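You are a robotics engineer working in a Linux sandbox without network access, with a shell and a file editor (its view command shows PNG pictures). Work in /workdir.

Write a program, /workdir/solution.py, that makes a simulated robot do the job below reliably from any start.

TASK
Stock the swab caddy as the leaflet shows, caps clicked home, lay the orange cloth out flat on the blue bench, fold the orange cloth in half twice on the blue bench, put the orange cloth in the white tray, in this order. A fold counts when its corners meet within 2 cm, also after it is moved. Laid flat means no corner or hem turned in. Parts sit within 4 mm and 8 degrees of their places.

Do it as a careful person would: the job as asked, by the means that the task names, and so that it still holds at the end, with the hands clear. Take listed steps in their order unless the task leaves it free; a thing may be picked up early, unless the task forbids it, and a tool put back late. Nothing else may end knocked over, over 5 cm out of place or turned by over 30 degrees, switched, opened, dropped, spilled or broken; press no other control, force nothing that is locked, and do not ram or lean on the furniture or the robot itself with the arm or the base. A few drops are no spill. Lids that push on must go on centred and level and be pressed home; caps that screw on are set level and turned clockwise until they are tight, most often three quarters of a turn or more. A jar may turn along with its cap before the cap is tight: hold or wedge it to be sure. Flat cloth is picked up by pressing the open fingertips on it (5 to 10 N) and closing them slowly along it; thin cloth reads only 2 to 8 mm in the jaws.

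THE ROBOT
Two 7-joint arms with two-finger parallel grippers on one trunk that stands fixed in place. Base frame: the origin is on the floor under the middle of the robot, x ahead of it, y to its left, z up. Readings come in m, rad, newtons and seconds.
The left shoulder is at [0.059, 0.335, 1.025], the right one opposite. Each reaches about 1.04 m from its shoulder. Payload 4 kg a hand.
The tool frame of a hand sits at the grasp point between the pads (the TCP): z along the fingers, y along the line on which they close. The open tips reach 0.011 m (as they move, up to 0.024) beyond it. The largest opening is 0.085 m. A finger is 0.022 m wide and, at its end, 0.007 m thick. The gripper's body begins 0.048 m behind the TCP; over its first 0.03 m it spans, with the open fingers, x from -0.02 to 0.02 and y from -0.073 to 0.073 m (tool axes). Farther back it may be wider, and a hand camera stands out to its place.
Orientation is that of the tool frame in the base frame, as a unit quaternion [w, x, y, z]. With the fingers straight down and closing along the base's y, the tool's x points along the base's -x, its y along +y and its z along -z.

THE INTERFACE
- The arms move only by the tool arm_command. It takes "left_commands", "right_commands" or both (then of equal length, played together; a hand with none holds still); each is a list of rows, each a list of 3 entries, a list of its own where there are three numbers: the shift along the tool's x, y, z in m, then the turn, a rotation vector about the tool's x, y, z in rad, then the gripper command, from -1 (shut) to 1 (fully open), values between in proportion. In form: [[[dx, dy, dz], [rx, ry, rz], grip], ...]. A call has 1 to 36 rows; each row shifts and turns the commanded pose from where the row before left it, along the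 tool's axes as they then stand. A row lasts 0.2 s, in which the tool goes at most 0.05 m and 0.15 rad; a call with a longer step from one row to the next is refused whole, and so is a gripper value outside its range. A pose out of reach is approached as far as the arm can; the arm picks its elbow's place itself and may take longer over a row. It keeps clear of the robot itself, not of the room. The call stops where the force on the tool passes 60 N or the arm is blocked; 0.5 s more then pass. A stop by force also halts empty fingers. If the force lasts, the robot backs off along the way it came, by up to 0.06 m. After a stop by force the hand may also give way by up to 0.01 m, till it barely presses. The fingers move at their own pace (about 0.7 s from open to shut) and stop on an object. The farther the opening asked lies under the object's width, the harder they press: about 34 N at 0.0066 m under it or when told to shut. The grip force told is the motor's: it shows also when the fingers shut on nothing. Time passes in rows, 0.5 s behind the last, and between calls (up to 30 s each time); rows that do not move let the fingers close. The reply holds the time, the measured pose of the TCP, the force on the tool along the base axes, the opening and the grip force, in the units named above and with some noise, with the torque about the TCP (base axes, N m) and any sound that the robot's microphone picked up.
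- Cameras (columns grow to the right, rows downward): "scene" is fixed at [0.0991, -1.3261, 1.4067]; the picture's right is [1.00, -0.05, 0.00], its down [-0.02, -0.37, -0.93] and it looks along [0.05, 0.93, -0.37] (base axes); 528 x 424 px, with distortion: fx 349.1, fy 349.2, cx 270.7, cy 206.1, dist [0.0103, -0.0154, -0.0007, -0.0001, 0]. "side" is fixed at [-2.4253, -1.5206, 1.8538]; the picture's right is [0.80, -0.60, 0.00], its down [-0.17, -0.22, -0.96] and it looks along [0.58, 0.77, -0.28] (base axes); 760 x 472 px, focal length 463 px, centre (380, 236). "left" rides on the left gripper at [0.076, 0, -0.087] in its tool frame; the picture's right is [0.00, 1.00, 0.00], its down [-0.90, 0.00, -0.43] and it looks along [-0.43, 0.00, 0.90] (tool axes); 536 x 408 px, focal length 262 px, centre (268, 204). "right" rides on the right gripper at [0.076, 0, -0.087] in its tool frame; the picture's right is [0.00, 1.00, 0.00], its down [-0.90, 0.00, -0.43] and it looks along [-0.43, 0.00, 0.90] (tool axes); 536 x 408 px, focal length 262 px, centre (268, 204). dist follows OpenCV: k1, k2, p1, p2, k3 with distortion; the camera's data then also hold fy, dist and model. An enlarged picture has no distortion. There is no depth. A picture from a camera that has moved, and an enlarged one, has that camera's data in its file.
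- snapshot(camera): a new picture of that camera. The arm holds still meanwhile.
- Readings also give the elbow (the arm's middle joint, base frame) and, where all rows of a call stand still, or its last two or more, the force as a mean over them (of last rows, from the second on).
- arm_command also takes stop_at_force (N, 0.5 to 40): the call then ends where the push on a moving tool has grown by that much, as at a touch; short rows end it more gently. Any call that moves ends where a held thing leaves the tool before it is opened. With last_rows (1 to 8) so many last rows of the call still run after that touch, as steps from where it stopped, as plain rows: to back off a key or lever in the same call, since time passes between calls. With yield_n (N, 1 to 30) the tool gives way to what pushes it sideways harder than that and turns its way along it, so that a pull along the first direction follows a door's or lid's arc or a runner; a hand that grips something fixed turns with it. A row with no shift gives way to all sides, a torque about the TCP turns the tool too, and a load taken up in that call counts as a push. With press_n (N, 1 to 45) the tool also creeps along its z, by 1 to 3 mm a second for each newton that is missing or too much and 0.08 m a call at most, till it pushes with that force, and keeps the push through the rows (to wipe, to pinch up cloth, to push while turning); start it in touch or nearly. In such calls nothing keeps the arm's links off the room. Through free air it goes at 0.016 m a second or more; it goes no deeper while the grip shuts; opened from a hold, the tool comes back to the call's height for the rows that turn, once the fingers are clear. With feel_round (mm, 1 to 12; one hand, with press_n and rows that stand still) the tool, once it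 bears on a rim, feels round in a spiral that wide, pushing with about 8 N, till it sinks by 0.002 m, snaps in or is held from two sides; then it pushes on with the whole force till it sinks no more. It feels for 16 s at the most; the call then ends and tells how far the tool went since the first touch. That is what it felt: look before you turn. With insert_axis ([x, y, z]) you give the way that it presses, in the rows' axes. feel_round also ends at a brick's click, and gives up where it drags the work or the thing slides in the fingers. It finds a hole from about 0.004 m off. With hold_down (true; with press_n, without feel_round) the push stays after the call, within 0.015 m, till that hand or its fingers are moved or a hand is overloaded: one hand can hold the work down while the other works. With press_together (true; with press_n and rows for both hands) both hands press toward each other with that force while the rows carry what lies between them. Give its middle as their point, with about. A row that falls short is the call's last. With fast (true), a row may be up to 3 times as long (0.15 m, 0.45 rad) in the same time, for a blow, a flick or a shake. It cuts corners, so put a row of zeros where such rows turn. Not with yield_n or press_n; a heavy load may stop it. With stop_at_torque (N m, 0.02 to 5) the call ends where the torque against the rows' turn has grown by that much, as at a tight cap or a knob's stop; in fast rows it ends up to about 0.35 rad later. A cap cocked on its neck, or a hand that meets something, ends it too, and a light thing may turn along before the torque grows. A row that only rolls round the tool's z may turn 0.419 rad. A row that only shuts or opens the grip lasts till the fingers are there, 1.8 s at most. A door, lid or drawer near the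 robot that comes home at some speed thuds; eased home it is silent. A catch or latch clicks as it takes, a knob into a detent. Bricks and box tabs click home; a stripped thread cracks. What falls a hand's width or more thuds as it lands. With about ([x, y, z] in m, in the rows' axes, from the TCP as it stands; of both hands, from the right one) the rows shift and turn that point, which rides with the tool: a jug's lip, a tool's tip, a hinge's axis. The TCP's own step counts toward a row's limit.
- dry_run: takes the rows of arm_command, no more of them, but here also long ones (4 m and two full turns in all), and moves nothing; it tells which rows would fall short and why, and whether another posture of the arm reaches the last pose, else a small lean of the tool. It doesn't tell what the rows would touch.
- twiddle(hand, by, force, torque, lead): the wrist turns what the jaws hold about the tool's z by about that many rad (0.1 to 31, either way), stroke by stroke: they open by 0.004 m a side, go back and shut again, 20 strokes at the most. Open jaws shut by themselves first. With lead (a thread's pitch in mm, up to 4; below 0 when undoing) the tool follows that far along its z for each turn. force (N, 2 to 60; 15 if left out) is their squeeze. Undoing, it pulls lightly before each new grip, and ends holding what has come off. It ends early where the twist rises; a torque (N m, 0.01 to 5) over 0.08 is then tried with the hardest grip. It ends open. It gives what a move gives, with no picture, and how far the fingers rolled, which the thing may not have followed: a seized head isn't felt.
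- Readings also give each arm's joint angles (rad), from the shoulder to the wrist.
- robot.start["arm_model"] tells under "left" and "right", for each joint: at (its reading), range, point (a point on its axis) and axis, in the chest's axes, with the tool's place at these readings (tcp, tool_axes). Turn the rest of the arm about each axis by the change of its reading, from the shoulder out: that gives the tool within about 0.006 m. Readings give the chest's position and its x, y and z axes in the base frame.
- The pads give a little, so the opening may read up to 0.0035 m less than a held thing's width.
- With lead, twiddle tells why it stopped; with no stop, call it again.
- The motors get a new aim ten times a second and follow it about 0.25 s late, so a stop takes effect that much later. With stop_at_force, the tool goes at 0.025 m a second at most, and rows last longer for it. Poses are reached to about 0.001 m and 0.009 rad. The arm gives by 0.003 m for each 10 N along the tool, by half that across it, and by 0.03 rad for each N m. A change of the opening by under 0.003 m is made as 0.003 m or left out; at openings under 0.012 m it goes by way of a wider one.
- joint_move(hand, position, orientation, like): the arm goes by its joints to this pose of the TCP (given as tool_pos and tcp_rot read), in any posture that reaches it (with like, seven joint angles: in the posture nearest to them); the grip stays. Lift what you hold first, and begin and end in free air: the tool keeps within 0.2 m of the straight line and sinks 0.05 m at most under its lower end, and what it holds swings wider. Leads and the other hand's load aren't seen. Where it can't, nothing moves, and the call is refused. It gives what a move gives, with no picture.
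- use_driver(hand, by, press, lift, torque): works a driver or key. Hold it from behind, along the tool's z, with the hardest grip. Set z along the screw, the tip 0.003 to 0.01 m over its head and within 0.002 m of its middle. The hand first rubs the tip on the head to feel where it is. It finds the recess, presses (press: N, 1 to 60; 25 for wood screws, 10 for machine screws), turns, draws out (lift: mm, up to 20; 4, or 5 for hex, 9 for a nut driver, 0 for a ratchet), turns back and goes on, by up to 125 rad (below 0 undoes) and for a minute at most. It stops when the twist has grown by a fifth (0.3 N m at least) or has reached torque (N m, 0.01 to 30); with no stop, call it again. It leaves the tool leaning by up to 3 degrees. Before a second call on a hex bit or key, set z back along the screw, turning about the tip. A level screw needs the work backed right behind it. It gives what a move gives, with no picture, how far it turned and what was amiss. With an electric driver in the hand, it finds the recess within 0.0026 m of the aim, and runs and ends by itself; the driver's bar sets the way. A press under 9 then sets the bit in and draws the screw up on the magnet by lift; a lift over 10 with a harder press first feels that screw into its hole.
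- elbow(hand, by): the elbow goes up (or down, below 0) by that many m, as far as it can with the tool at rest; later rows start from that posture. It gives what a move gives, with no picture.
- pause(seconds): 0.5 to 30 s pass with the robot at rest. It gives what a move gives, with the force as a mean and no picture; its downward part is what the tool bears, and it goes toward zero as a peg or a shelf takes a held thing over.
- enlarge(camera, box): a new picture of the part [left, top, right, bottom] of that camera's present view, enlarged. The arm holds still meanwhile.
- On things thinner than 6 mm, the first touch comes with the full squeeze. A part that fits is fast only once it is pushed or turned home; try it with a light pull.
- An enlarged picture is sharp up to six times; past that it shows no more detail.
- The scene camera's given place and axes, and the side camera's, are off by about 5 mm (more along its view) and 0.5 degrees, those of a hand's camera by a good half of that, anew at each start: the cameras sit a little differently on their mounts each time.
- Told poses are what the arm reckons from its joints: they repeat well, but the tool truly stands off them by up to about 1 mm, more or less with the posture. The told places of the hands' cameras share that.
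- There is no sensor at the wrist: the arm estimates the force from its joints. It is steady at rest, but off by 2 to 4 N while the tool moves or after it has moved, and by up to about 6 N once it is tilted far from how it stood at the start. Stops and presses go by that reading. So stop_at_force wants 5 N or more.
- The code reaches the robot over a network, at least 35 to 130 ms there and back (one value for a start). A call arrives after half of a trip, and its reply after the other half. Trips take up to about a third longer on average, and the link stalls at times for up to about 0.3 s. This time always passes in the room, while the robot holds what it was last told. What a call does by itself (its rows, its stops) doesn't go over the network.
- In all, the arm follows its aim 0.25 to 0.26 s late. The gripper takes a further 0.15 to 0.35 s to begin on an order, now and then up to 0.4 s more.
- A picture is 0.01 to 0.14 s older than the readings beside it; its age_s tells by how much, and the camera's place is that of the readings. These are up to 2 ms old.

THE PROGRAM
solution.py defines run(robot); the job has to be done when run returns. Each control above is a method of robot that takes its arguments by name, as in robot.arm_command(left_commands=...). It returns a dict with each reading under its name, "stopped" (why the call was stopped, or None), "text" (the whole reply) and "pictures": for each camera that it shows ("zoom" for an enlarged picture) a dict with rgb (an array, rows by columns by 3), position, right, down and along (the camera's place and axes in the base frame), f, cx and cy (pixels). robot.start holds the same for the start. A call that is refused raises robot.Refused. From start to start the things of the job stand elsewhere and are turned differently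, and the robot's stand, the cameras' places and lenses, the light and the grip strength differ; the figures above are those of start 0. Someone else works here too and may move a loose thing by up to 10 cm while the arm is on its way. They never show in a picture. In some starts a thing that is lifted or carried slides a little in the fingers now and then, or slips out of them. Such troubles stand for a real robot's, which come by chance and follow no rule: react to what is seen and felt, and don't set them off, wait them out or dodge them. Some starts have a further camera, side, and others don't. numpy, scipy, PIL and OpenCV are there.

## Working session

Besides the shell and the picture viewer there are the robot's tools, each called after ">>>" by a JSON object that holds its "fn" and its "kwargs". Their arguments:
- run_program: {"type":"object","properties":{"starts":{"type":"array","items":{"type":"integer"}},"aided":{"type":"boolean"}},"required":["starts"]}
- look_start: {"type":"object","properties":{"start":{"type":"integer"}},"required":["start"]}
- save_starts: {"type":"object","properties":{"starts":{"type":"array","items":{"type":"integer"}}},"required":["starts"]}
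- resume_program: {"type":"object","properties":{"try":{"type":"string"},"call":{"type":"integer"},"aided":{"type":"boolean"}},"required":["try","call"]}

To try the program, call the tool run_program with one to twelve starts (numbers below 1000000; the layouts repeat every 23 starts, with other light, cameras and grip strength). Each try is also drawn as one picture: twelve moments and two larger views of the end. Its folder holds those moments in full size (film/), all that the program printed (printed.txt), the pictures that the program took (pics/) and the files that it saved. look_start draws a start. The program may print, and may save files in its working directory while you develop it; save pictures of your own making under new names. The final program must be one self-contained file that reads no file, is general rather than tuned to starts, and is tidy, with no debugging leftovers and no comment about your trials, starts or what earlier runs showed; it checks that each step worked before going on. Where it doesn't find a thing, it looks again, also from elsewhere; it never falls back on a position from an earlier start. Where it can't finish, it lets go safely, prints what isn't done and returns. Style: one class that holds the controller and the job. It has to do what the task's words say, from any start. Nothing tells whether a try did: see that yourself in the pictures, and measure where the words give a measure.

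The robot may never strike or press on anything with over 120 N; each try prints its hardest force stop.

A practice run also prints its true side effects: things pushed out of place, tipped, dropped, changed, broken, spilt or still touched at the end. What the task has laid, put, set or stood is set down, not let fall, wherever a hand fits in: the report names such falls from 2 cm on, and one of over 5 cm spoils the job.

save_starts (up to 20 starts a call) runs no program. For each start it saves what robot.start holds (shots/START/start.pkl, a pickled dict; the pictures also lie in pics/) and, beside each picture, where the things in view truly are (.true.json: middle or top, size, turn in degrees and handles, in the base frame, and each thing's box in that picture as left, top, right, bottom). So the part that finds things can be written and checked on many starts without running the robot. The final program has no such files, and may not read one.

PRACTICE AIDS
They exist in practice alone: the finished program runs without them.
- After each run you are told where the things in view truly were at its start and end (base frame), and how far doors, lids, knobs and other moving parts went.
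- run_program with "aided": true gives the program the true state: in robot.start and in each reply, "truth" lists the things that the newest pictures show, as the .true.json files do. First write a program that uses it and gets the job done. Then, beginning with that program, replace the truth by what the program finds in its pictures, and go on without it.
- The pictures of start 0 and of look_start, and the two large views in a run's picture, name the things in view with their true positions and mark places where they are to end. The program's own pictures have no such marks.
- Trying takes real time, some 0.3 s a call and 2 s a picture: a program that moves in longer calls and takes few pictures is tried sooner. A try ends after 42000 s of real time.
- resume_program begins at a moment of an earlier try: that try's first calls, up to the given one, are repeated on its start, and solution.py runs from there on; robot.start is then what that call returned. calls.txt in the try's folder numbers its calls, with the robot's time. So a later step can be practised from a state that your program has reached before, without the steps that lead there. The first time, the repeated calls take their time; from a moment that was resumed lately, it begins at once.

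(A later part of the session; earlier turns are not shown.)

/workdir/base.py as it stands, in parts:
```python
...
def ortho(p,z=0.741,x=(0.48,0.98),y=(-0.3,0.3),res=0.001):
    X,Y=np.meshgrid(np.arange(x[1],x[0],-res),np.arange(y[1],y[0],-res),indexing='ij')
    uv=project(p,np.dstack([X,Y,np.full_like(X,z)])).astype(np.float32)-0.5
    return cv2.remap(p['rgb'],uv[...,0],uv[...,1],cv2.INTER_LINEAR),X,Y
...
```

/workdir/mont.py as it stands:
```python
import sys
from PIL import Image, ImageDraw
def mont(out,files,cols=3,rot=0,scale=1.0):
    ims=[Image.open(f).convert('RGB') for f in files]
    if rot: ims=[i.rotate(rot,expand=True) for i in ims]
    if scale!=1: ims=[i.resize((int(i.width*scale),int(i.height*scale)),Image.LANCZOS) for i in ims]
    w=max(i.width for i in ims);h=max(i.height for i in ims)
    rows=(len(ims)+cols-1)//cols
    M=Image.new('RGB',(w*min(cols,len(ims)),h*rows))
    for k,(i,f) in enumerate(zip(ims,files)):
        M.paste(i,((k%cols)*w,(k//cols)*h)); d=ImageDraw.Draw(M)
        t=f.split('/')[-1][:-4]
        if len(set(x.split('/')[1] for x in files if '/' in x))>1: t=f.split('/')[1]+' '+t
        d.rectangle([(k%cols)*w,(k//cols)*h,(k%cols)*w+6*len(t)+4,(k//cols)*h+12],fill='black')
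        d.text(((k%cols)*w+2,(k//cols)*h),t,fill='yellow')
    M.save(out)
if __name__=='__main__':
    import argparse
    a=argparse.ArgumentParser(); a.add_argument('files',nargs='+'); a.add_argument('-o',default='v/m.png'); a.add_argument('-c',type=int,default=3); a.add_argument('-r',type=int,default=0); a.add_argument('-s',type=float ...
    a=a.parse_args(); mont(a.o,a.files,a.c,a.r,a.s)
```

>>> {"fn": "resume_program", "kwargs": {"try": "011_start0", "call": 64, "aided": true}}

```text
start 0: the program ran to its end; ended at 189 s after 38 calls; force stops 0; side effects: none; picture: runs/015_start0/film.png
truly, at the start (base frame, m): alcohol spray middle [0.685, 0.375, 0.799], turned -90.0 degrees; swab tube middle [0.6, 0.375, 0.785], turned -90.0 degrees; swab tube middle [0.6, 0.325, 0.785], turned -90.0 degrees; inspection torch middle [0.685, 0.25, 0.79], turned -90.0 degrees; die brush middle [0.689, 0.19, 0.754], turned -90.0 degrees; test strip vial middle [0.733, 0.33, 0.776], turned -90.0 degrees; spray cap middle [0.685, 0.312, 0.762], turned -90.0 degrees; test swab middle [0.599, 0.258, 0.786], turned -90.0 degrees; test swab middle [0.602, 0.204, 0.786], turned -90.0 degrees; orange cloth middle [0.745, -0.081, 0.76], its own corners [[0.823, -0.037, 0.741], [0.801, -0.12, 0.741], [0.777, -0.109, 0.786], [0.709, 0.019, 0.741]], 24% lying open; blue bench top [0.81, 0.05, 0.74], turned -90.0 degrees; white tray top [0.756, -0.316, 0.744], turned -116.0 degrees; caddy board middle [0.71, 0.29, 0.769], turned -90.0 degrees; swab caddy middle [0.81, 0.29, 0.765], turned -90.0 degrees
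truly, at the end (base frame, m): alcohol spray middle [0.685, 0.375, 0.799], turned -90.0 degrees; swab tube middle [0.6, 0.375, 0.785], turned -90.0 degrees; swab tube middle [0.6, 0.325, 0.785], turned -90.0 degrees; inspection torch middle [0.685, 0.25, 0.79], turned -90.0 degrees; die brush middle [0.689, 0.19, 0.754], turned -90.0 degrees; test strip vial middle [0.733, 0.33, 0.776], turned -90.0 degrees; spray cap middle [0.685, 0.312, 0.762], turned -90.0 degrees; orange cloth middle [0.697, -0.011, 0.742], its own corners [[0.55, -0.156, 0.744], [0.826, -0.15, 0.741], [0.848, 0.125, 0.743], [0.568, 0.125, 0.759]], 96% lying open; blue bench top [0.81, 0.05, 0.74], turned -90.0 degrees; white tray top [0.756, -0.316, 0.744], turned -116.0 degrees; cloth tray middle [0.756, -0.316, 0.752], turned -116.0 degrees; caddy board middle [0.71, 0.29, 0.769], turned -90.0 degrees; pump leaflet middle [0.858, -0.206, 0.533], turned 0.0 degrees; swab caddy middle [0.81, 0.29, 0.765], turned -90.0 degrees; pink mailer middle [0.785, 0.137, 0.501], turned -90.0 degrees; pink mailer back wall middle [0.871, 0.137, 0.501], turned to -0.0 degrees (shut 90.0, open 0.0)
truly, parts that move: pink mailer back wall turns from 90 (shut) to 0 (open) degrees: -0 at the start, -0 to -0 on the way, -0 at the end
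.98 top 0.759
up right t 158.9 [0.5503, -0.1314, 0.7922] F [0.5, -0.5, 1.1] op 0.0 27.8 q [ 0.2  0.8 -0.4  1.5  0.4  0.9 -0.7]
 cloth [[0.543, -0.14, 0.744], [0.826, -0.137, 0.741], [0.845, 0.139, 0.743], [0.564, 0.14, 0.759]] open 0.98 top 0.759
 cloth [[0.543, -0.14, 0.744], [0.826, -0.137, 0.741], [0.845, 0.139, 0.743], [0.564, 0.14, 0.759]] open 0.98 top 0.759
press right t 163.6 [0.6148, -0.1389, 0.7654] F [0.8, -0.1, 6.2] op 0.0168 0.4 q [ 0.2  1.  -0.4  1.3  0.4  0.9 -0.6]
shut right t 166.2 [0.6148, -0.1381, 0.7654] F [-0.3, 0.6, 4.9] op 0.0 27.5 q [ 0.2  1.  -0.4  1.3  0.4  0.9 -0.6]
 cloth [[0.542, -0.147, 0.744], [0.827, -0.137, 0.741], [0.841, 0.136, 0.743], [0.562, 0.134, 0.759]] open 0.97 top 0.759
up right t 167.5 [0.6135, -0.1398, 0.7924] F [0.6, 0.3, 0.7] op 0.0 27.5 q [ 0.1  0.9 -0.4  1.3  0.3  1.  -0.6]
 cloth [[0.542, -0.147, 0.744], [0.826, -0.138, 0.741], [0.841, 0.136, 0.743], [0.562, 0.134, 0.759]] open 0.97 top 0.759
 cloth [[0.542, -0.147, 0.744], [0.826, -0.138, 0.741], [0.841, 0.136, 0.743], [0.562, 0.134, 0.759]] open 0.97 top 0.759
press right t 172.6 [0.6848, -0.1414, 0.7653] F [0.7, -1.5, 5.8] op 0.02 0.5 q [ 0.2  1.1 -0.4  1.   0.4  1.1 -0.5]
shut right t 174.6 [0.6851, -0.1328, 0.7653] F [0.0, -3.1, 7.3] op 0.0016 1.3 q [ 0.2  1.1 -0.4  0.9  0.4  1.1 -0.5]
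 cloth [[0.543, -0.147, 0.743], [0.826, -0.139, 0.741], [0.841, 0.136, 0.743], [0.562, 0.134, 0.759]] open 0.97 top 0.759
up right t 176.1 [0.6832, -0.1313, 0.7917] F [-0.3, -0.9, -1.1] op 0.0 27.5 q [ 0.2  1.1 -0.4  0.9  0.3  1.2 -0.5]
 cloth [[0.543, -0.147, 0.744], [0.826, -0.139, 0.741], [0.841, 0.136, 0.743], [0.562, 0.134, 0.759]] open 0.97 top 0.759
 cloth [[0.543, -0.147, 0.744], [0.826, -0.139, 0.741], [0.841, 0.136, 0.743], [0.562, 0.134, 0.759]] open 0.97 top 0.759
press right t 181.0 [0.7543, -0.1343, 0.7669] F [1.4, -0.5, 3.6] op 0.022 0.4 q [ 0.2  1.2 -0.3  0.8  0.4  1.  -0.5]
shut right t 184.2 [0.7542, -0.1349, 0.7666] F [0.6, -0.3, 4.4] op 0.0 27.4 q [ 0.2  1.2 -0.3  0.9  0.4  1.  -0.5]
 cloth [[0.551, -0.157, 0.744], [0.811, -0.148, 0.748], [0.848, 0.125, 0.743], [0.568, 0.125, 0.759]] open 0.94 top 0.759
up right t 185.2 [0.7528, -0.1358, 0.7927] F [0.2, -1.2, -0.3] op 0.0 27.0 q [ 0.2  1.1 -0.3  0.8  0.4  1.1 -0.5]
 cloth [[0.55, -0.156, 0.744], [0.826, -0.15, 0.741], [0.848, 0.125, 0.743], [0.568, 0.125, 0.759]] open 0.96 top 0.759
 cloth [[0.55, -0.156, 0.744], [0.826, -0.15, 0.741], [0.848, 0.125, 0.743], [0.568, 0.125, 0.759]] open 0.96 top 0.759
```

```bash
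cd /workdir; R=$(ls -d runs/* | tail -1); cat $R/printed.txt | cut -c1-125 | head -12; python3 mont.py -c 3 -s 0.7 $R/b??.png; tail -1 $R/calls.txt
```

```text
 cloth [[0.544, -0.133, 0.747], [0.826, -0.137, 0.741], [0.846, 0.139, 0.743], [0.566, 0.143, 0.759]] open 0.97 top 0.759
press right t 154.5 [0.5506, -0.1309, 0.7654] F [-0.3, -0.6, 7.0] op 0.0204 0.1 q [ 0.2  0.9 -0.3  1.5  0.4  0.8 -0.7]
shut right t 157.9 [0.5505, -0.1304, 0.7653] F [-0.9, -0.4, 6.5] op 0.0 27.6 q [ 0.2  0.9 -0.3  1.5  0.4  0.8 -0.7]
 cloth [[0.544, -0.139, 0.74], [0.826, -0.137, 0.741], [0.845, 0.139, 0.743], [0.564, 0.14, 0.759]] open 0.98 top 0.759
up right t 158.9 [0.5503, -0.1314, 0.7922] F [0.5, -0.5, 1.1] op 0.0 27.8 q [ 0.2  0.8 -0.4  1.5  0.4  0.9 -0.7]
 cloth [[0.543, -0.14, 0.744], [0.826, -0.137, 0.741], [0.845, 0.139, 0.743], [0.564, 0.14, 0.759]] open 0.98 top 0.759
 cloth [[0.543, -0.14, 0.744], [0.826, -0.137, 0.741], [0.845, 0.139, 0.743], [0.564, 0.14, 0.759]] open 0.98 top 0.759
press right t 163.6 [0.6148, -0.1389, 0.7654] F [0.8, -0.1, 6.2] op 0.0168 0.4 q [ 0.2  1.  -0.4  1.3  0.4  0.9 -0.6]
shut right t 166.2 [0.6148, -0.1381, 0.7654] F [-0.3, 0.6, 4.9] op 0.0 27.5 q [ 0.2  1.  -0.4  1.3  0.4  0.9 -0.6]
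 cloth [[0.542, -0.147, 0.744], [0.827, -0.137, 0.741], [0.841, 0.136, 0.743], [0.562, 0.134, 0.759]] open 0.97 top 0.759
up right t 167.5 [0.6135, -0.1398, 0.7924] F [0.6, 0.3, 0.7] op 0.0 27.5 q [ 0.1  0.9 -0.4  1.3  0.3  1.  -0.6]
 cloth [[0.542, -0.147, 0.744], [0.826, -0.138, 0.741], [0.841, 0.136, 0.743], [0.562, 0.134, 0.759]] open 0.97 top 0.759
102 188.5 s enlarge
```

View /workdir/v/m.png

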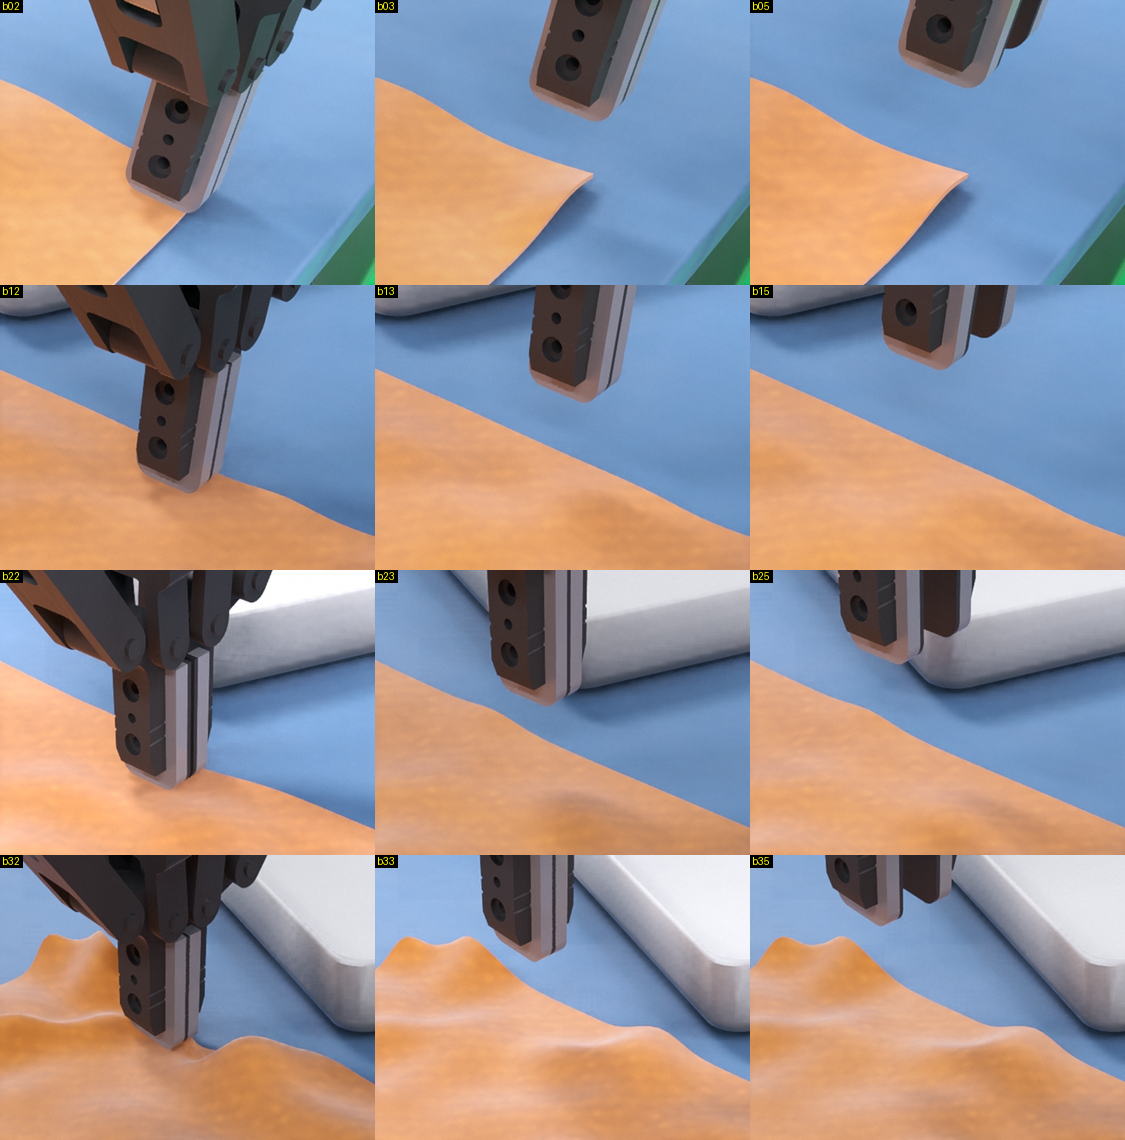

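```bash
cd /workdir && ls && cat base.py && cat kin.py && ls runs
```

```text
base.py
e1.py
e2.py
e3.py
e4.py
e5.py
e6.py
e7.py
e8.py
kin.py
mont.py
pics
runs
shots
solution.py
start0
summ.py
v
import numpy as np, cv2, pickle
from scipy.spatial.transform import Rotation as Rot
np.set_printoptions(precision=4,suppress=True,linewidth=160)
def rot_of(q): return Rot.from_quat([q[1],q[2],q[3],q[0]])
def quat_of(R):
    q=R.as_quat(); return [float(q[3]),float(q[0]),float(q[1]),float(q[2])]
DOWN=rot_of([0,1,0,0])
def unit(a): return np.array([np.cos(np.radians(a)),np.sin(np.radians(a))])
def ang(v): return float(np.degrees(np.arctan2(v[1],v[0])))
def att(spin,tilt=0,heading=None): return np.r_[spin,tilt*unit(spin if heading is None else heading)]
def rot(a): return Rot.from_rotvec([a[2],-a[1],0],degrees=True)*Rot.from_euler('z',a[0],degrees=True)*DOWN
def att_of(R):
    z=R.apply([0,0,1]); t=np.degrees(np.arctan2(np.hypot(z[0],z[1]),-z[2])); l=t*unit(ang(z))
    x=(Rot.from_rotvec([l[1],-l[0],0],degrees=True).inv()*R).apply([1,0,0]); return np.r_[ang(x),l]
def grip_of(w): return float(np.clip(w/0.085*2-1,-1,1))
def reach(h,p,a):
    w=np.array(p)-0.3095*rot(a).apply([0,0,1]); return np.linalg.norm(w-[0.059,0.335 if h=='left' else -0.335,1.025])
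LIKE=[-0.1,0.5,-0.6,1.4,0.3,1.1,-0.5]
class B:
    def __init__(s,robot):
        s.r=robot; s.last=robot.start; s.n=0; s.truth=robot.start.get('truth')
        s.grip={h:(grip_of(robot.start[h+'_opening']) if robot.start[h+'_grip_force']<5 else -1) for h in ('left','right')}
    def pose(s,h): return np.array(s.last[h+'_tool_pos']),att_of(rot_of(s.last[h+'_tcp_rot']))
    def rows2(s,ways,step=0.04,turn=0.13):
        hands=sorted({h for w in ways for h in w}); cur={h:s.pose(h) for h in hands}; out={h:[] for h in hands}
        for w in ways:
            seg={};n=1
            for h in hands:
                p,a=cur[h]; t=w.get(h,(None,None))
                p1=p if t[0] is None else np.array(t[0],float); a1=a if t[1] is None else np.array(t[1],float)
                if len(t)>2 and t[2] is not None: s.grip[h]=grip_of(t[2])
                seg[h]=(p,a,p1,a1); cur[h]=(p1,a1)
                if reach(h,p1,a1)>0.728: print('   ! reach',h,p1,a1,reach(h,p1,a1))
                n=max(n,int(np.ceil(max(np.linalg.norm(p1-p)/step,np.radians(np.linalg.norm(a1-a))/turn))))
            for h in hands:
                p,a,p1,a1=seg[h]
                for i in range(n):
                    R0=rot(a+(a1-a)*i/n); R1=rot(a+(a1-a)*(i+1)/n)
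                    out[h].append([R0.inv().apply((p1-p)/n).tolist(),(R0.inv()*R1).as_rotvec().tolist(),s.grip[h]])
        return out
    def play(s,rows,**k):
        n=len(next(iter(rows.values())))
        for i in range(0,n,36):
            s.last=s.r.arm_command(**{h+'_commands':rows[h][i:i+36] for h in rows},**k)
            for l in s.last['text'].split('\n'):
                if not any(l.startswith(x) for x in ('time','left_','right_','chest','left joints','right joints','truth')): print('   |',l[:130])
            if s.last['stopped']: break
        return s.last
    def go2(s,ways,step=0.04,turn=0.13,**k): return s.play(s.rows2(ways,step,turn),**k)
    def go(s,h,way,step=0.04,turn=0.13,**k): return s.go2([{h:w} for w in way],step,turn,**k)
    def hold(s,hs,ws,**k):
        if isinstance(hs,str): hs=[hs]
        for h in hs: s.grip[h]=grip_of(ws[-1])
        return s.play({h:[[[0,0,0],[0,0,0],grip_of(w)] for w in ws] for h in hs},**k)
    def jm(s,h,p,a,like=None):
        s.last=s.r.joint_move(hand=h,position=list(map(float,p)),orientation=quat_of(rot(a)),like=like or LIKE); return s.last
    def st(s,h,tag=''):
        l=s.last; print(tag,h,'t',l['time'],l[h+'_tool_pos'],'F',l[h+'_force'],'op',l[h+'_opening'],l[h+'_grip_force'],'q',np.round(l[h+'_joint angles'],1))
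    def thing(s,name):
        return [t for t in s.truth if t['name']==name]
    def cloth(s,tag=''):
        for t in s.thing('orange cloth'):
            print(tag,'cloth',t['own_corners'],'open',t['lies_open'],'top',t['top_z']); return np.array(t['own_corners'])
    def snap(s,cam,name,box=None):
        r=s.r.snapshot(camera=cam) if box is None else s.r.enlarge(camera=cam,box=[int(x) for x in box])
        if r.get('truth'): s.truth=r['truth']
        p=r['pictures'][cam if box is None else 'zoom']
        pickle.dump((p,{k:v for k,v in r.items() if k!='pictures'}),open(name+'.pkl','wb'))
        cv2.imwrite(name+'.png',p['rgb'][:,:,::-1]); return p
def project(p,X):
    d=np.asarray(X)-p['position']; z=d@p['along']
    return np.stack([p['cx']+p['f']*(d@p['right'])/z,p['cy']+p['f']*(d@p['down'])/z],-1)
def onplane(p,uv,z):
    uv=np.asarray(uv,float); d=np.multiply.outer((uv[...,0]-p['cx'])/p['f'],p['right'])+np.multiply.outer((uv[...,1]-p['cy'])/p['f'],p['down'])+p['along']
    return p['position']+d*((z-p['position'][2])/d[...,2])[...,None]
def ortho(p,z=0.741,x=(0.48,0.98),y=(-0.3,0.3),res=0.001):
    X,Y=np.meshgrid(np.arange(x[1],x[0],-res),np.arange(y[1],y[0],-res),indexing='ij')
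    uv=project(p,np.dstack([X,Y,np.full_like(X,z)])).astype(np.float32)-0.5
    return cv2.remap(p['rgb'],uv[...,0],uv[...,1],cv2.INTER_LINEAR),X,Y
def orange(im):
    f=im.astype(float)+1; r,g,b=f[...,0],f[...,1],f[...,2]
    return (r>1.12*b)&(g<0.9*r)&(g>0.3*r)&(r>45)&((g-b)<0.75*(r-b))
def outline(p):
    im,X,Y=ortho(p); m=cv2.morphologyEx(orange(im).astype(np.uint8),cv2.MORPH_CLOSE,np.ones((3,3)))
    m[X<0.51]=0
    c=max(cv2.findContours(m,cv2.RETR_EXTERNAL,cv2.CHAIN_APPROX_NONE)[0],key=cv2.contourArea)[:,0]
    P=np.c_[X[c[:,1],c[:,0]],Y[c[:,1],c[:,0]]]
    d=np.r_[0,np.cumsum(np.linalg.norm(np.diff(np.r_[P,P[:1]],axis=0),axis=1))]
    t=np.arange(0,d[-1],0.001); P=np.c_[np.interp(t,d,np.r_[P[:,0],P[0,0]]),np.interp(t,d,np.r_[P[:,1],P[0,1]])]
    return P
def pinch_att(h,q,axis):
    """axis: heading of the closing line"""
    best=None
    for spin in (axis+90-360,axis-90,axis+90,axis-90+360,axis-90-360,axis+90+360):
        home=-20 if h=='left' else 20
        if abs(spin-home)>115: continue
        for tilt in range(-35,36,5):
            a=att(spin,tilt); r=reach(h,[q[0],q[1],0.80],a)
            c=abs(tilt)/30+abs(spin-home)/200+max(0,r-0.69)*100
            if best is None or c<best[0]: best=(c,a)
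    return best[1]
def tcp_for(q,a,z=0.741):
    """TCP for which the lowest fingertip edge touches q"""
    R=rot(a); zt=R.apply([0,0,1]); xt=R.apply([1,0,0]); t=np.hypot(a[1],a[2])
    off=0.0235*zt-0.011*xt*np.sign(xt[2])*min(1,t/8)
    return np.r_[q[:2],z]-off
def pinch(b,targets,w=0.03):
    T={}
    for h,(q,axis) in targets.items():
        a=pinch_att(h,q,axis); T[h]=(tcp_for(q,a),a); print('pinch',h,q,a)
    b.go2([{h:(p+[0,0,0.08],a,w) for h,(p,a) in T.items()},{h:(p+[0,0,0.002],a,w) for h,(p,a) in T.items()}])
    for h in T:
        b.hold(h,[w]*3+list(np.linspace(w,0,8))+[0]*2,press_n=7)
        if b.last['stopped']: b.hold(h,[0,0])
        b.st(h,'pinched')
    return T
def zoom_at(b,cam,name,X,size,full=None):
    r=b.r.snapshot(camera=cam); p=r['pictures'][cam]
    u,v=project(p,X); half=max(45,p['f']*size/2/np.linalg.norm(X-p['position']))
    H,W=p['rgb'].shape[:2]; u=np.clip(u,half,W-half); v=np.clip(v,half*.76,H-half*.76)
    return b.snap(cam,name,[u-half,v-half*.76,u+half,v+half*.76])
def pinch2(b,targets,w=0.03,n=8,press=7,pre=2):
    T={}
    for h,t in targets.items():
        q=t[0]; a=pinch_att(h,q,t[1]) if np.isscalar(t[1]) else t[1]; T[h]=(tcp_for(q,a),a); print('pinch',h,q,a)
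    b.go2([{h:(p+[0,0,0.05],a,w) for h,(p,a) in T.items()},{h:(p+[0,0,0.001],a,w) for h,(p,a) in T.items()}])
    t0=b.last['time']
    b.hold(list(T),[w]*pre+list(np.linspace(w,0,n))+[0],press_n=press)
    if b.last['stopped']: b.hold(list(T),[0,0])
    for h in T: b.st(h,'pinched %.1f'%(b.last['time']-t0))
    return T
def slowclose(b,hs,w,n,extra=4):
    ws=list(np.linspace(w,0,n+1)[1:])+[0]*extra
    for h in hs: b.grip[h]=-1
    return b.play({h:[[[0,0,0.00002],[0,0,0],grip_of(x)] for x in ws] for h in hs})
import numpy as np,pickle
from scipy.spatial.transform import Rotation as Rot
from scipy.optimize import least_squares
from base import *
d=pickle.load(open('/workdir/shots/0/start.pkl','rb'))
M=d['arm_model']; C=np.array(d['chest position'])
def fk(h,q,pts=False):
    m=M[h]; R=np.eye(3); t=np.zeros(3); P=[]
    for i in range(7):
        a=np.array(m['axis'][i]); a/=np.linalg.norm(a); p=np.array(m['point'][i])
        P.append(R@p+t+C)
        Ri=Rot.from_rotvec(a*(q[i]-m['at'][i])).as_matrix()
        t=R@(p-Ri@p)+t; R=R@Ri
    pos=R@np.array(m['tcp'])+t+C; Rt=R@np.array(m['tool_axes']).T
    return (pos,Rt,P) if pts else (pos,Rt)
def ik(h,p,R,q0=None):
    m=M[h]; rg=np.array(m['range']); q0=np.array(m['at'] if q0 is None else q0)
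    def f(q):
        a,b=fk(h,q); return np.r_[a-p,0.3*Rot.from_matrix(b@R.as_matrix().T).as_rotvec(),0.001*(q-q0)]
    r=least_squares(f,np.clip(q0,rg[:,0]+1e-3,rg[:,1]-1e-3),bounds=(rg[:,0],rg[:,1]))
    return r.x,np.linalg.norm(r.fun[:6])
if __name__=='__main__':
    p,R,P=fk('left',M['left']['at'],True); print(p,R,[np.linalg.norm(P[i+1]-P[i]) for i in range(6)],np.linalg.norm(p-P[5]),P[1])
003_start0
004_start0
005_start0
006_start0
007_start0
008_start0
009_start0
010_start0
011_start0
012_start0
013_start0
014_start0
015_start0
```

View /workdir/start0/pics/000_scene.png

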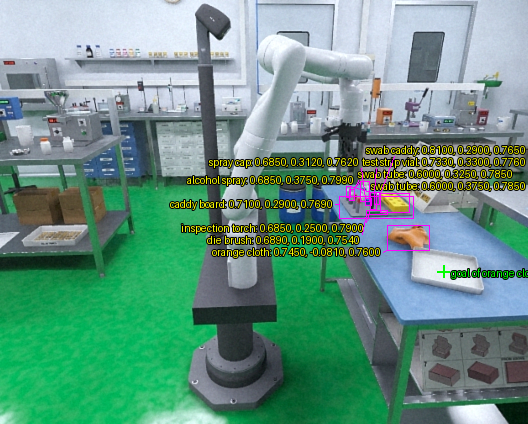

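```bash
cd /workdir && ls runs/003_start0 runs/003_start0/pics; cat runs/003_start0/printed.txt | head -50; cat shots/0/pics/000_left.true.json | python3 -c "
import json,sys
d=json.load(sys.stdin)
for t in (d if isinstance(d,list) else d.get('things',d)): print(t)
"; cat summ.py
```

```text
runs/003_start0:
a0.pkl
a0.png
a1.pkl
a1.png
a2.pkl
a2.png
a3_0.pkl
a3_0.png
a3_1.pkl
a3_1.png
a3_2.pkl
a3_2.png
a3_3.pkl
a3_3.png
a3_4.pkl
a3_4.png
b0.pkl
b0.png
b1.pkl
b1.png
b2.pkl
b2.png
b3.pkl
b3.png
b4.pkl
b4.png
c0.pkl
c0.png
c1.pkl
c1.png
calls.txt
film
film.png
pics
printed.txt
s1.pkl
s1.png
solution.py

runs/003_start0/pics:
000_left.json
000_left.png
000_right.json
000_right.png
000_scene.json
000_scene.png
000_side.json
000_side.png
002_left.json
002_left.png
003_zoom.json
003_zoom.png
005_left.json
005_left.png
006_zoom.json
006_zoom.png
007_zoom.json
007_zoom.png
008_zoom.json
008_zoom.png
009_zoom.json
009_zoom.png
010_zoom.json
010_zoom.png
013_left.json
013_left.png
014_zoom.json
014_zoom.png
016_left.json
016_left.png
019_left.json
019_left.png
020_zoom.json
020_zoom.png
022_right.json
022_right.png
023_zoom.json
023_zoom.png
024_zoom.json
024_zoom.png
time: 1.8
left_tool_pos: [0.7206, 0.2899, 1.0505]
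left_tcp_rot: [0.293, 0.001, 0.956, -0.003]
left_force: [-0.3, 1.2, -0.2]
left_ft_torque: [-0.36, 0.07, -0.05]
left_opening: 0.0852
left_grip_force: 0.0
left_joint angles: [-0.304, 0.546, -0.635, 1.393, 0.597, 0.759, 2.651]
left_elbow: [0.263, 0.401, 1.3859]
right_tool_pos: [0.4216, -0.1838, 1.0894]
right_tcp_rot: [0.0, 0.0, 1.0, 0.0]
right_force: [0.0, 0.0, 0.3]
right_ft_torque: [0.08, 0.03, -0.04]
right_opening: 0.0852
right_grip_force: 0.0
right_joint angles: [-0.358, 0.33, -1.028, 1.487, 0.283, 1.484, 2.47]
right_elbow: [0.18, -0.3841, 1.425]
left joints allow a turn about the tool's z of: [0.698, -6.283]
chest position: [-0.0001, -0.0002, 1.0248]
chest axes: [[1.0, 0.0, 0.0], [0.0, 1.0, 0.0], [0.0, 0.0, 1.0]]
dict_keys(['stopped', 'text', 'time', 'left_tool_pos', 'left_tcp_rot', 'left_force', 'left_ft_torque', 'left_opening', 'left_grip_force', 'left_joint angles', 'left_elbow', 'right_tool_pos', 'right_tcp_rot', 'right_force', 'right_ft_torque', 'right_opening', 'right_grip_force', 'right_joint angles', 'right_elbow', "left joints allow a turn about the tool's z of", 'chest position', 'chest axes', 'truth', 'pictures']) []
time: 6.7
left_tool_pos: [0.7999, 0.2903, 0.9798]
left_tcp_rot: [0.09, 0.001, 0.996, 0.001]
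left_force: [0.8, 0.2, -1.1]
left_ft_torque: [-0.15, 0.15, -0.06]
left_opening: 0.0852
left_grip_force: 0.0
left_joint angles: [0.03, 1.175, -0.559, 0.12, 0.555, 1.686, 3.049]
left_elbow: [0.447, 0.3251, 1.1901]
left hand out of reach, approached as far as the arm can: row 6 (row 6: joint 7 at its end (1 is at the shoulder); short by 0.0 m and 0.122 rad)
right_tool_pos: [0.4216, -0.1839, 1.0894]
right_tcp_rot: [0.0, 0.001, 1.0, 0.0]
right_force: [-0.4, -0.3, -0.4]
right_ft_torque: [0.05, -0.03, 0.12]
right_opening: 0.0852
right_grip_force: 0.0
right_joint angles: [-0.356, 0.33, -1.026, 1.487, 0.283, 1.484, 2.47]
right_elbow: [0.18, -0.3841, 1.425]
left joints allow a turn about the tool's z of: [0.0, -6.109]
chest position: [-0.0001, -0.0002, 1.0248]
chest axes: [[1.0, 0.0, 0.0], [0.0, 1.0, 0.0], [0.0, 0.0, 1.0]]
time: 14.8
left_tool_pos: [0.5502, 0.2884, 0.9008]
left_tcp_rot: [0.293, -0.001, 0.956, 0.0]
left_force: [1.5, 1.8, 0.8]
left_ft_torque: [-0.35, 0.34, -0.13]
left_opening: 0.0852
left_grip_force: 0.1
left_joint angles: [-0.227, 0.398, -0.456, 2.19, 1.627, 0.251, 1.445]
{'name': 'alcohol spray', 'centre': [0.685, 0.375, 0.799], 'size': [0.036, 0.036, 0.102], 'yaw': -90.0, 'tilt': 0, 'foot_top_z': [0.748, 0.85], 'box': [366, 232, 407, 274]}
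{'name': 'swab tube', 'centre': [0.6, 0.375, 0.785], 'size': [0.017, 0.017, 0.075], 'yaw': -90.0, 'tilt': 0, 'foot_top_z': [0.748, 0.823], 'box': [384, 195, 414, 223]}
{'name': 'swab tube', 'centre': [0.6, 0.325, 0.785], 'size': [0.017, 0.017, 0.075], 'yaw': -90.0, 'tilt': 0, 'foot_top_z': [0.748, 0.823], 'box': [352, 195, 377, 223]}
{'name': 'inspection torch', 'centre': [0.685, 0.25, 0.79], 'size': [0.027, 0.027, 0.085], 'yaw': -90.0, 'tilt': 0, 'foot_top_z': [0.748, 0.833], 'box': [298, 236, 321, 279]}
{'name': 'die brush', 'centre': [0.689, 0.19, 0.754], 'size': [0.013, 0.013, 0.101], 'yaw': -90.0, 'tilt': 90, 'foot_top_z': [0.748, 0.761], 'box': [266, 217, 274, 269]}
{'name': 'test strip vial', 'centre': [0.733, 0.33, 0.776], 'size': [0.023, 0.023, 0.056], 'yaw': -90.0, 'tilt': 0, 'foot_top_z': [0.748, 0.804], 'box': [341, 258, 358, 289]}
{'name': 'spray cap', 'centre': [0.685, 0.312, 0.762], 'size': [0.027, 0.027, 0.029], 'yaw': -90.0, 'tilt': 0, 'foot_top_z': [0.748, 0.777], 'box': [332, 233, 352, 256]}
{'name': 'test swab', 'centre': [0.599, 0.258, 0.786], 'size': [0.018, 0.018, 0.076], 'yaw': -90.0, 'tilt': 4, 'foot_top_z': [0.747, 0.825], 'box': [311, 205, 325, 223]}
{'name': 'test swab', 'centre': [0.602, 0.204, 0.786], 'size': [0.018, 0.018, 0.076], 'yaw': -90.0, 'tilt': 4, 'foot_top_z': [0.747, 0.825], 'box': [273, 206, 286, 226]}
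{'name': 'orange cloth', 'centre': [0.745, -0.081, 0.76], 'corners': [[0.742, -0.177, 0.753], [0.823, -0.037, 0.741], [0.709, 0.019, 0.741], [0.644, -0.072, 0.761]], 'top_z': 0.799, 'own_corners': [[0.823, -0.037, 0.741], [0.801, -0.12, 0.741], [0.777, -0.109, 0.786], [0.709, 0.019, 0.741]], 'lies_open': 0.24, 'box': [61, 220, 175, 297]}
{'name': 'blue bench', 'top': [0.81, 0.05, 0.74], 'size': [1.18, 0.58], 'yaw': -90.0}
{'name': 'white tray', 'top': [0.756, -0.316, 0.744], 'size': [0.206, 0.196], 'yaw': -116.0}
{'name': 'caddy board', 'centre': [0.71, 0.29, 0.769], 'size': [0.25, 0.3, 0.058], 'yaw': -90.0, 'tilt': 0, 'foot_top_z': [0.74, 0.798], 'box': [254, 170, 414, 313]}
{'name': 'swab caddy', 'centre': [0.81, 0.29, 0.765], 'size': [0.196, 0.076, 0.034], 'yaw': -90.0, 'tilt': 0, 'foot_top_z': [0.748, 0.782], 'box': [271, 280, 372, 323]}
import json,glob,pickle
for s in range(23):
    T={}
    for c in ['left','right','scene','side']:
        try: t=json.load(open(f'shots/{s}/pics/000_{c}.true.json'))['things']
        except: continue
        if len(t)>len(T): T=t
    d=pickle.load(open(f'shots/{s}/start.pkl','rb'))
    print('==',s,list(d['pictures']),d['left_tool_pos'],d['right_tool_pos'],d['chest position'])
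    for t in T:
        if t['name']=='orange cloth': print('   ',t['name'],t['centre'],t['own_corners'],t['lies_open'],t['top_z'])
        else: print('   ',t['name'],t.get('centre',t.get('top')),t['size'],t['yaw'],t.get('tilt'))
```

View /workdir/runs/003_start0/b0.png

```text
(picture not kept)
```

View /workdir/runs/003_start0/b1.png

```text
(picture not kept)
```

```bash
cd /workdir && python3 mont.py -o v/m.png -c 3 runs/003_start0/a3_0.png runs/003_start0/a3_1.png runs/003_start0/a3_2.png runs/003_start0/a3_3.png runs/003_start0/a3_4.png runs/003_start0/a2.png && python3 mont.py -o v/m2.png -c 3 runs/003_start0/b2.png runs/003_start0/b3.png runs/003_start0/b4.png runs/003_start0/a0.png runs/003_start0/a1.png runs/003_start0/s1.png
```

```text
(no output)
```

View /workdir/v/m.png

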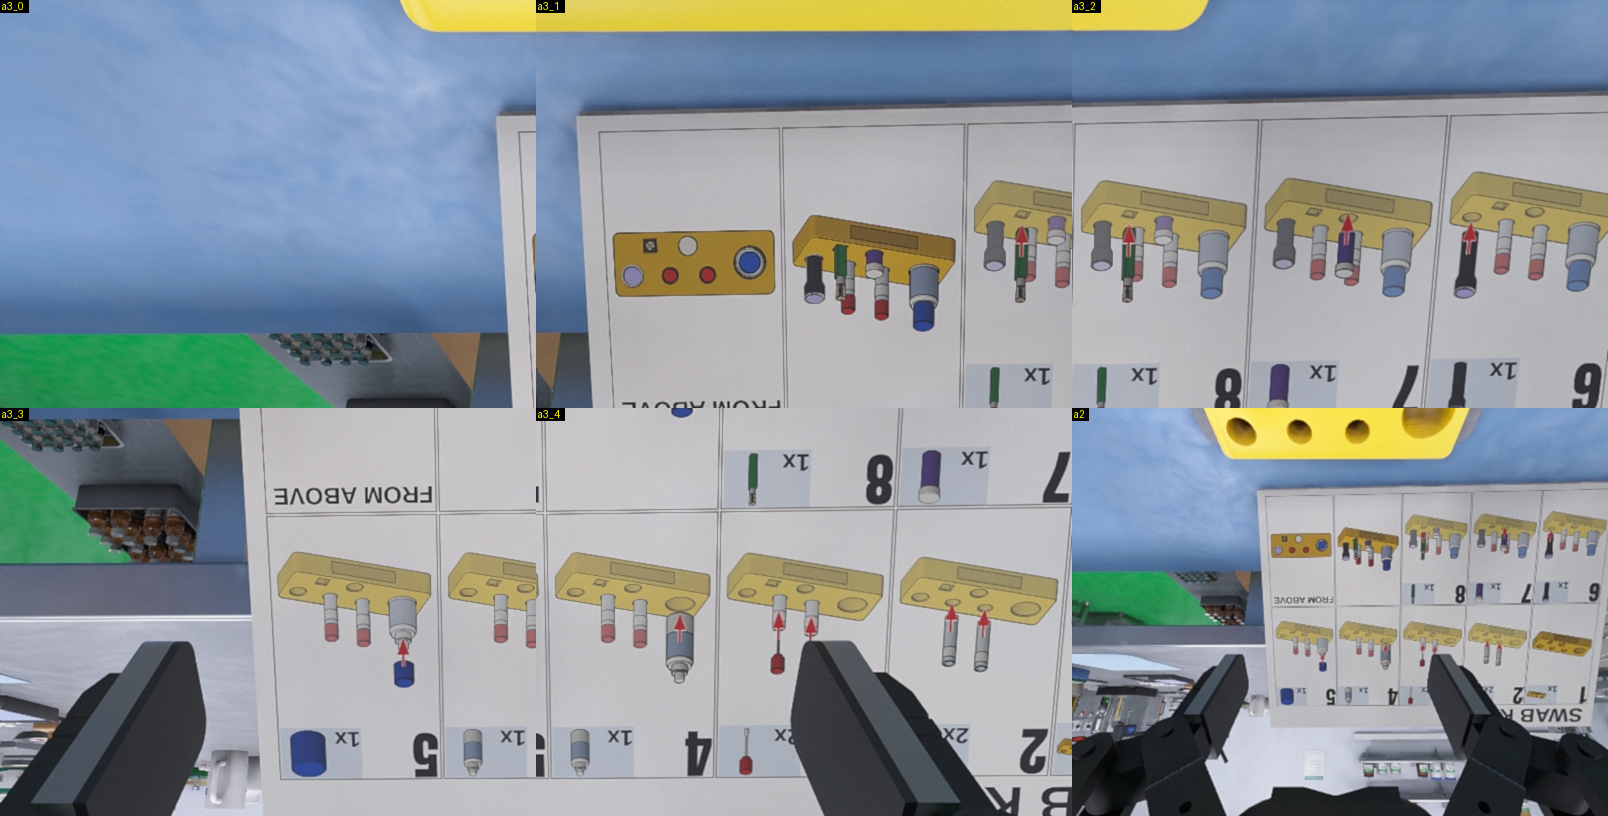

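View /workdir/v/m2.png

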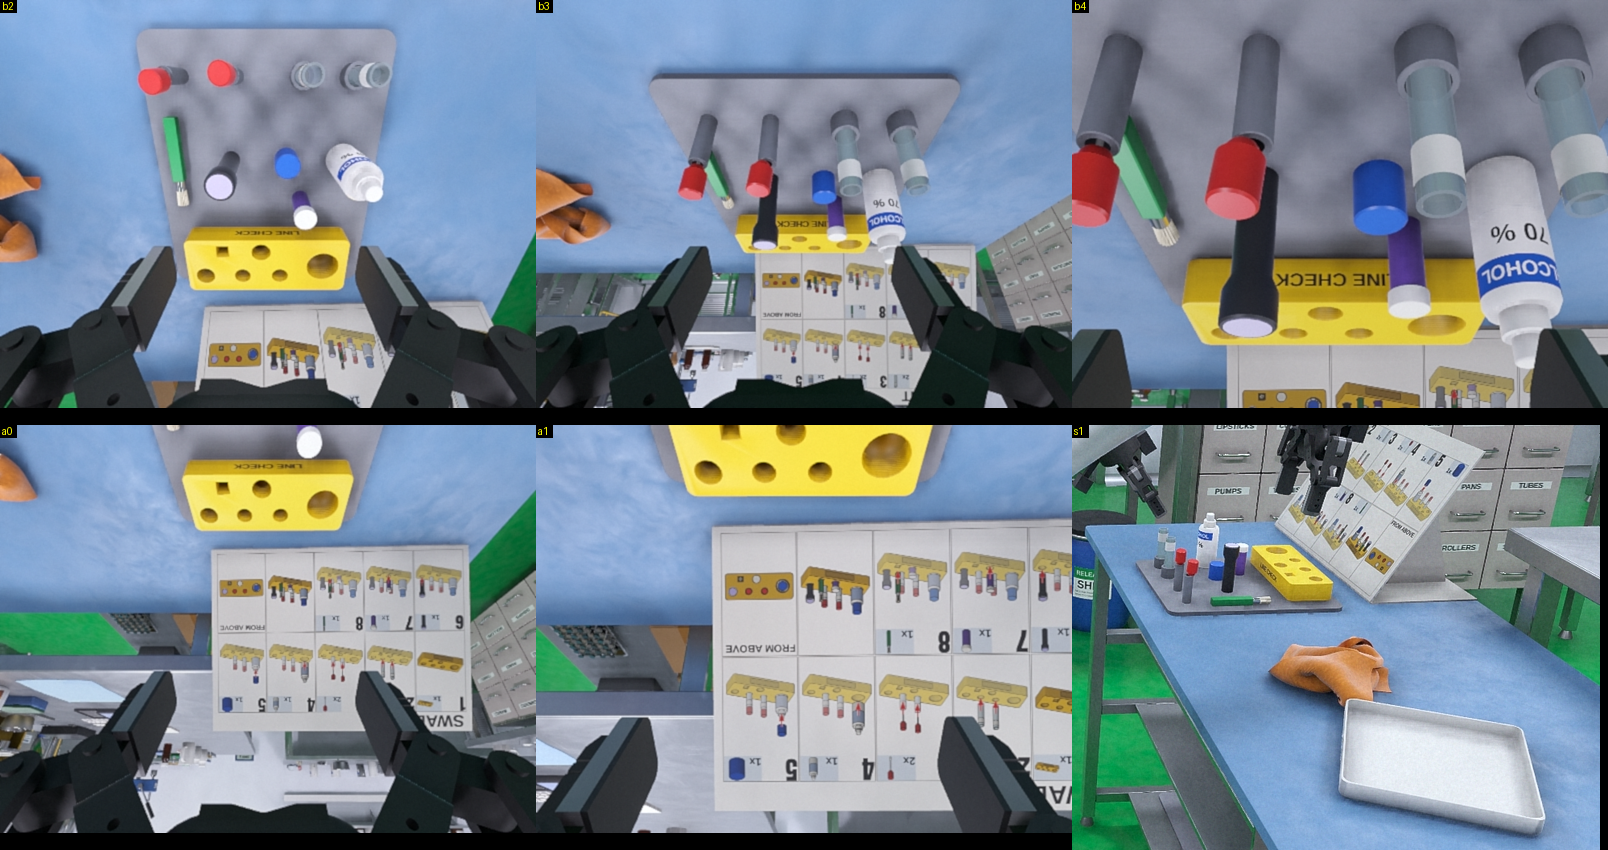

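```bash
cd /workdir && cat > m1.py <<'E'
from base import *
for n in ['b0','b1','a0','b2']:
    p,r=pickle.load(open(f'runs/003_start0/{n}.pkl','rb'))
    im,X,Y=ortho(p,0.782,(0.75,0.87),(0.17,0.41),0.0002)
    cv2.imwrite(f'v/o_{n}.png',im[:,:,::-1])
    print(n,p['position'],p['f'],p.keys())
E
python3 m1.py && python3 mont.py -o v/m.png -c 2 -s 0.7 v/o_b0.png v/o_b1.png v/o_a0.png v/o_b2.png
```

```text
b0 [0.7098 0.2903 1.0523] 262.1 dict_keys(['position', 'right', 'down', 'along', 'f', 'cx', 'cy', 'age_s', 'rgb'])
b1 [0.7098 0.2904 1.0523] 445.6 dict_keys(['position', 'right', 'down', 'along', 'f', 'cx', 'cy', 'age_s', 'rgb'])
a0 [0.609  0.2906 1.0796] 262.1 dict_keys(['position', 'right', 'down', 'along', 'f', 'cx', 'cy', 'age_s', 'rgb'])
b2 [0.6036 0.289  1.0384] 262.1 dict_keys(['position', 'right', 'down', 'along', 'f', 'cx', 'cy', 'age_s', 'rgb'])
```

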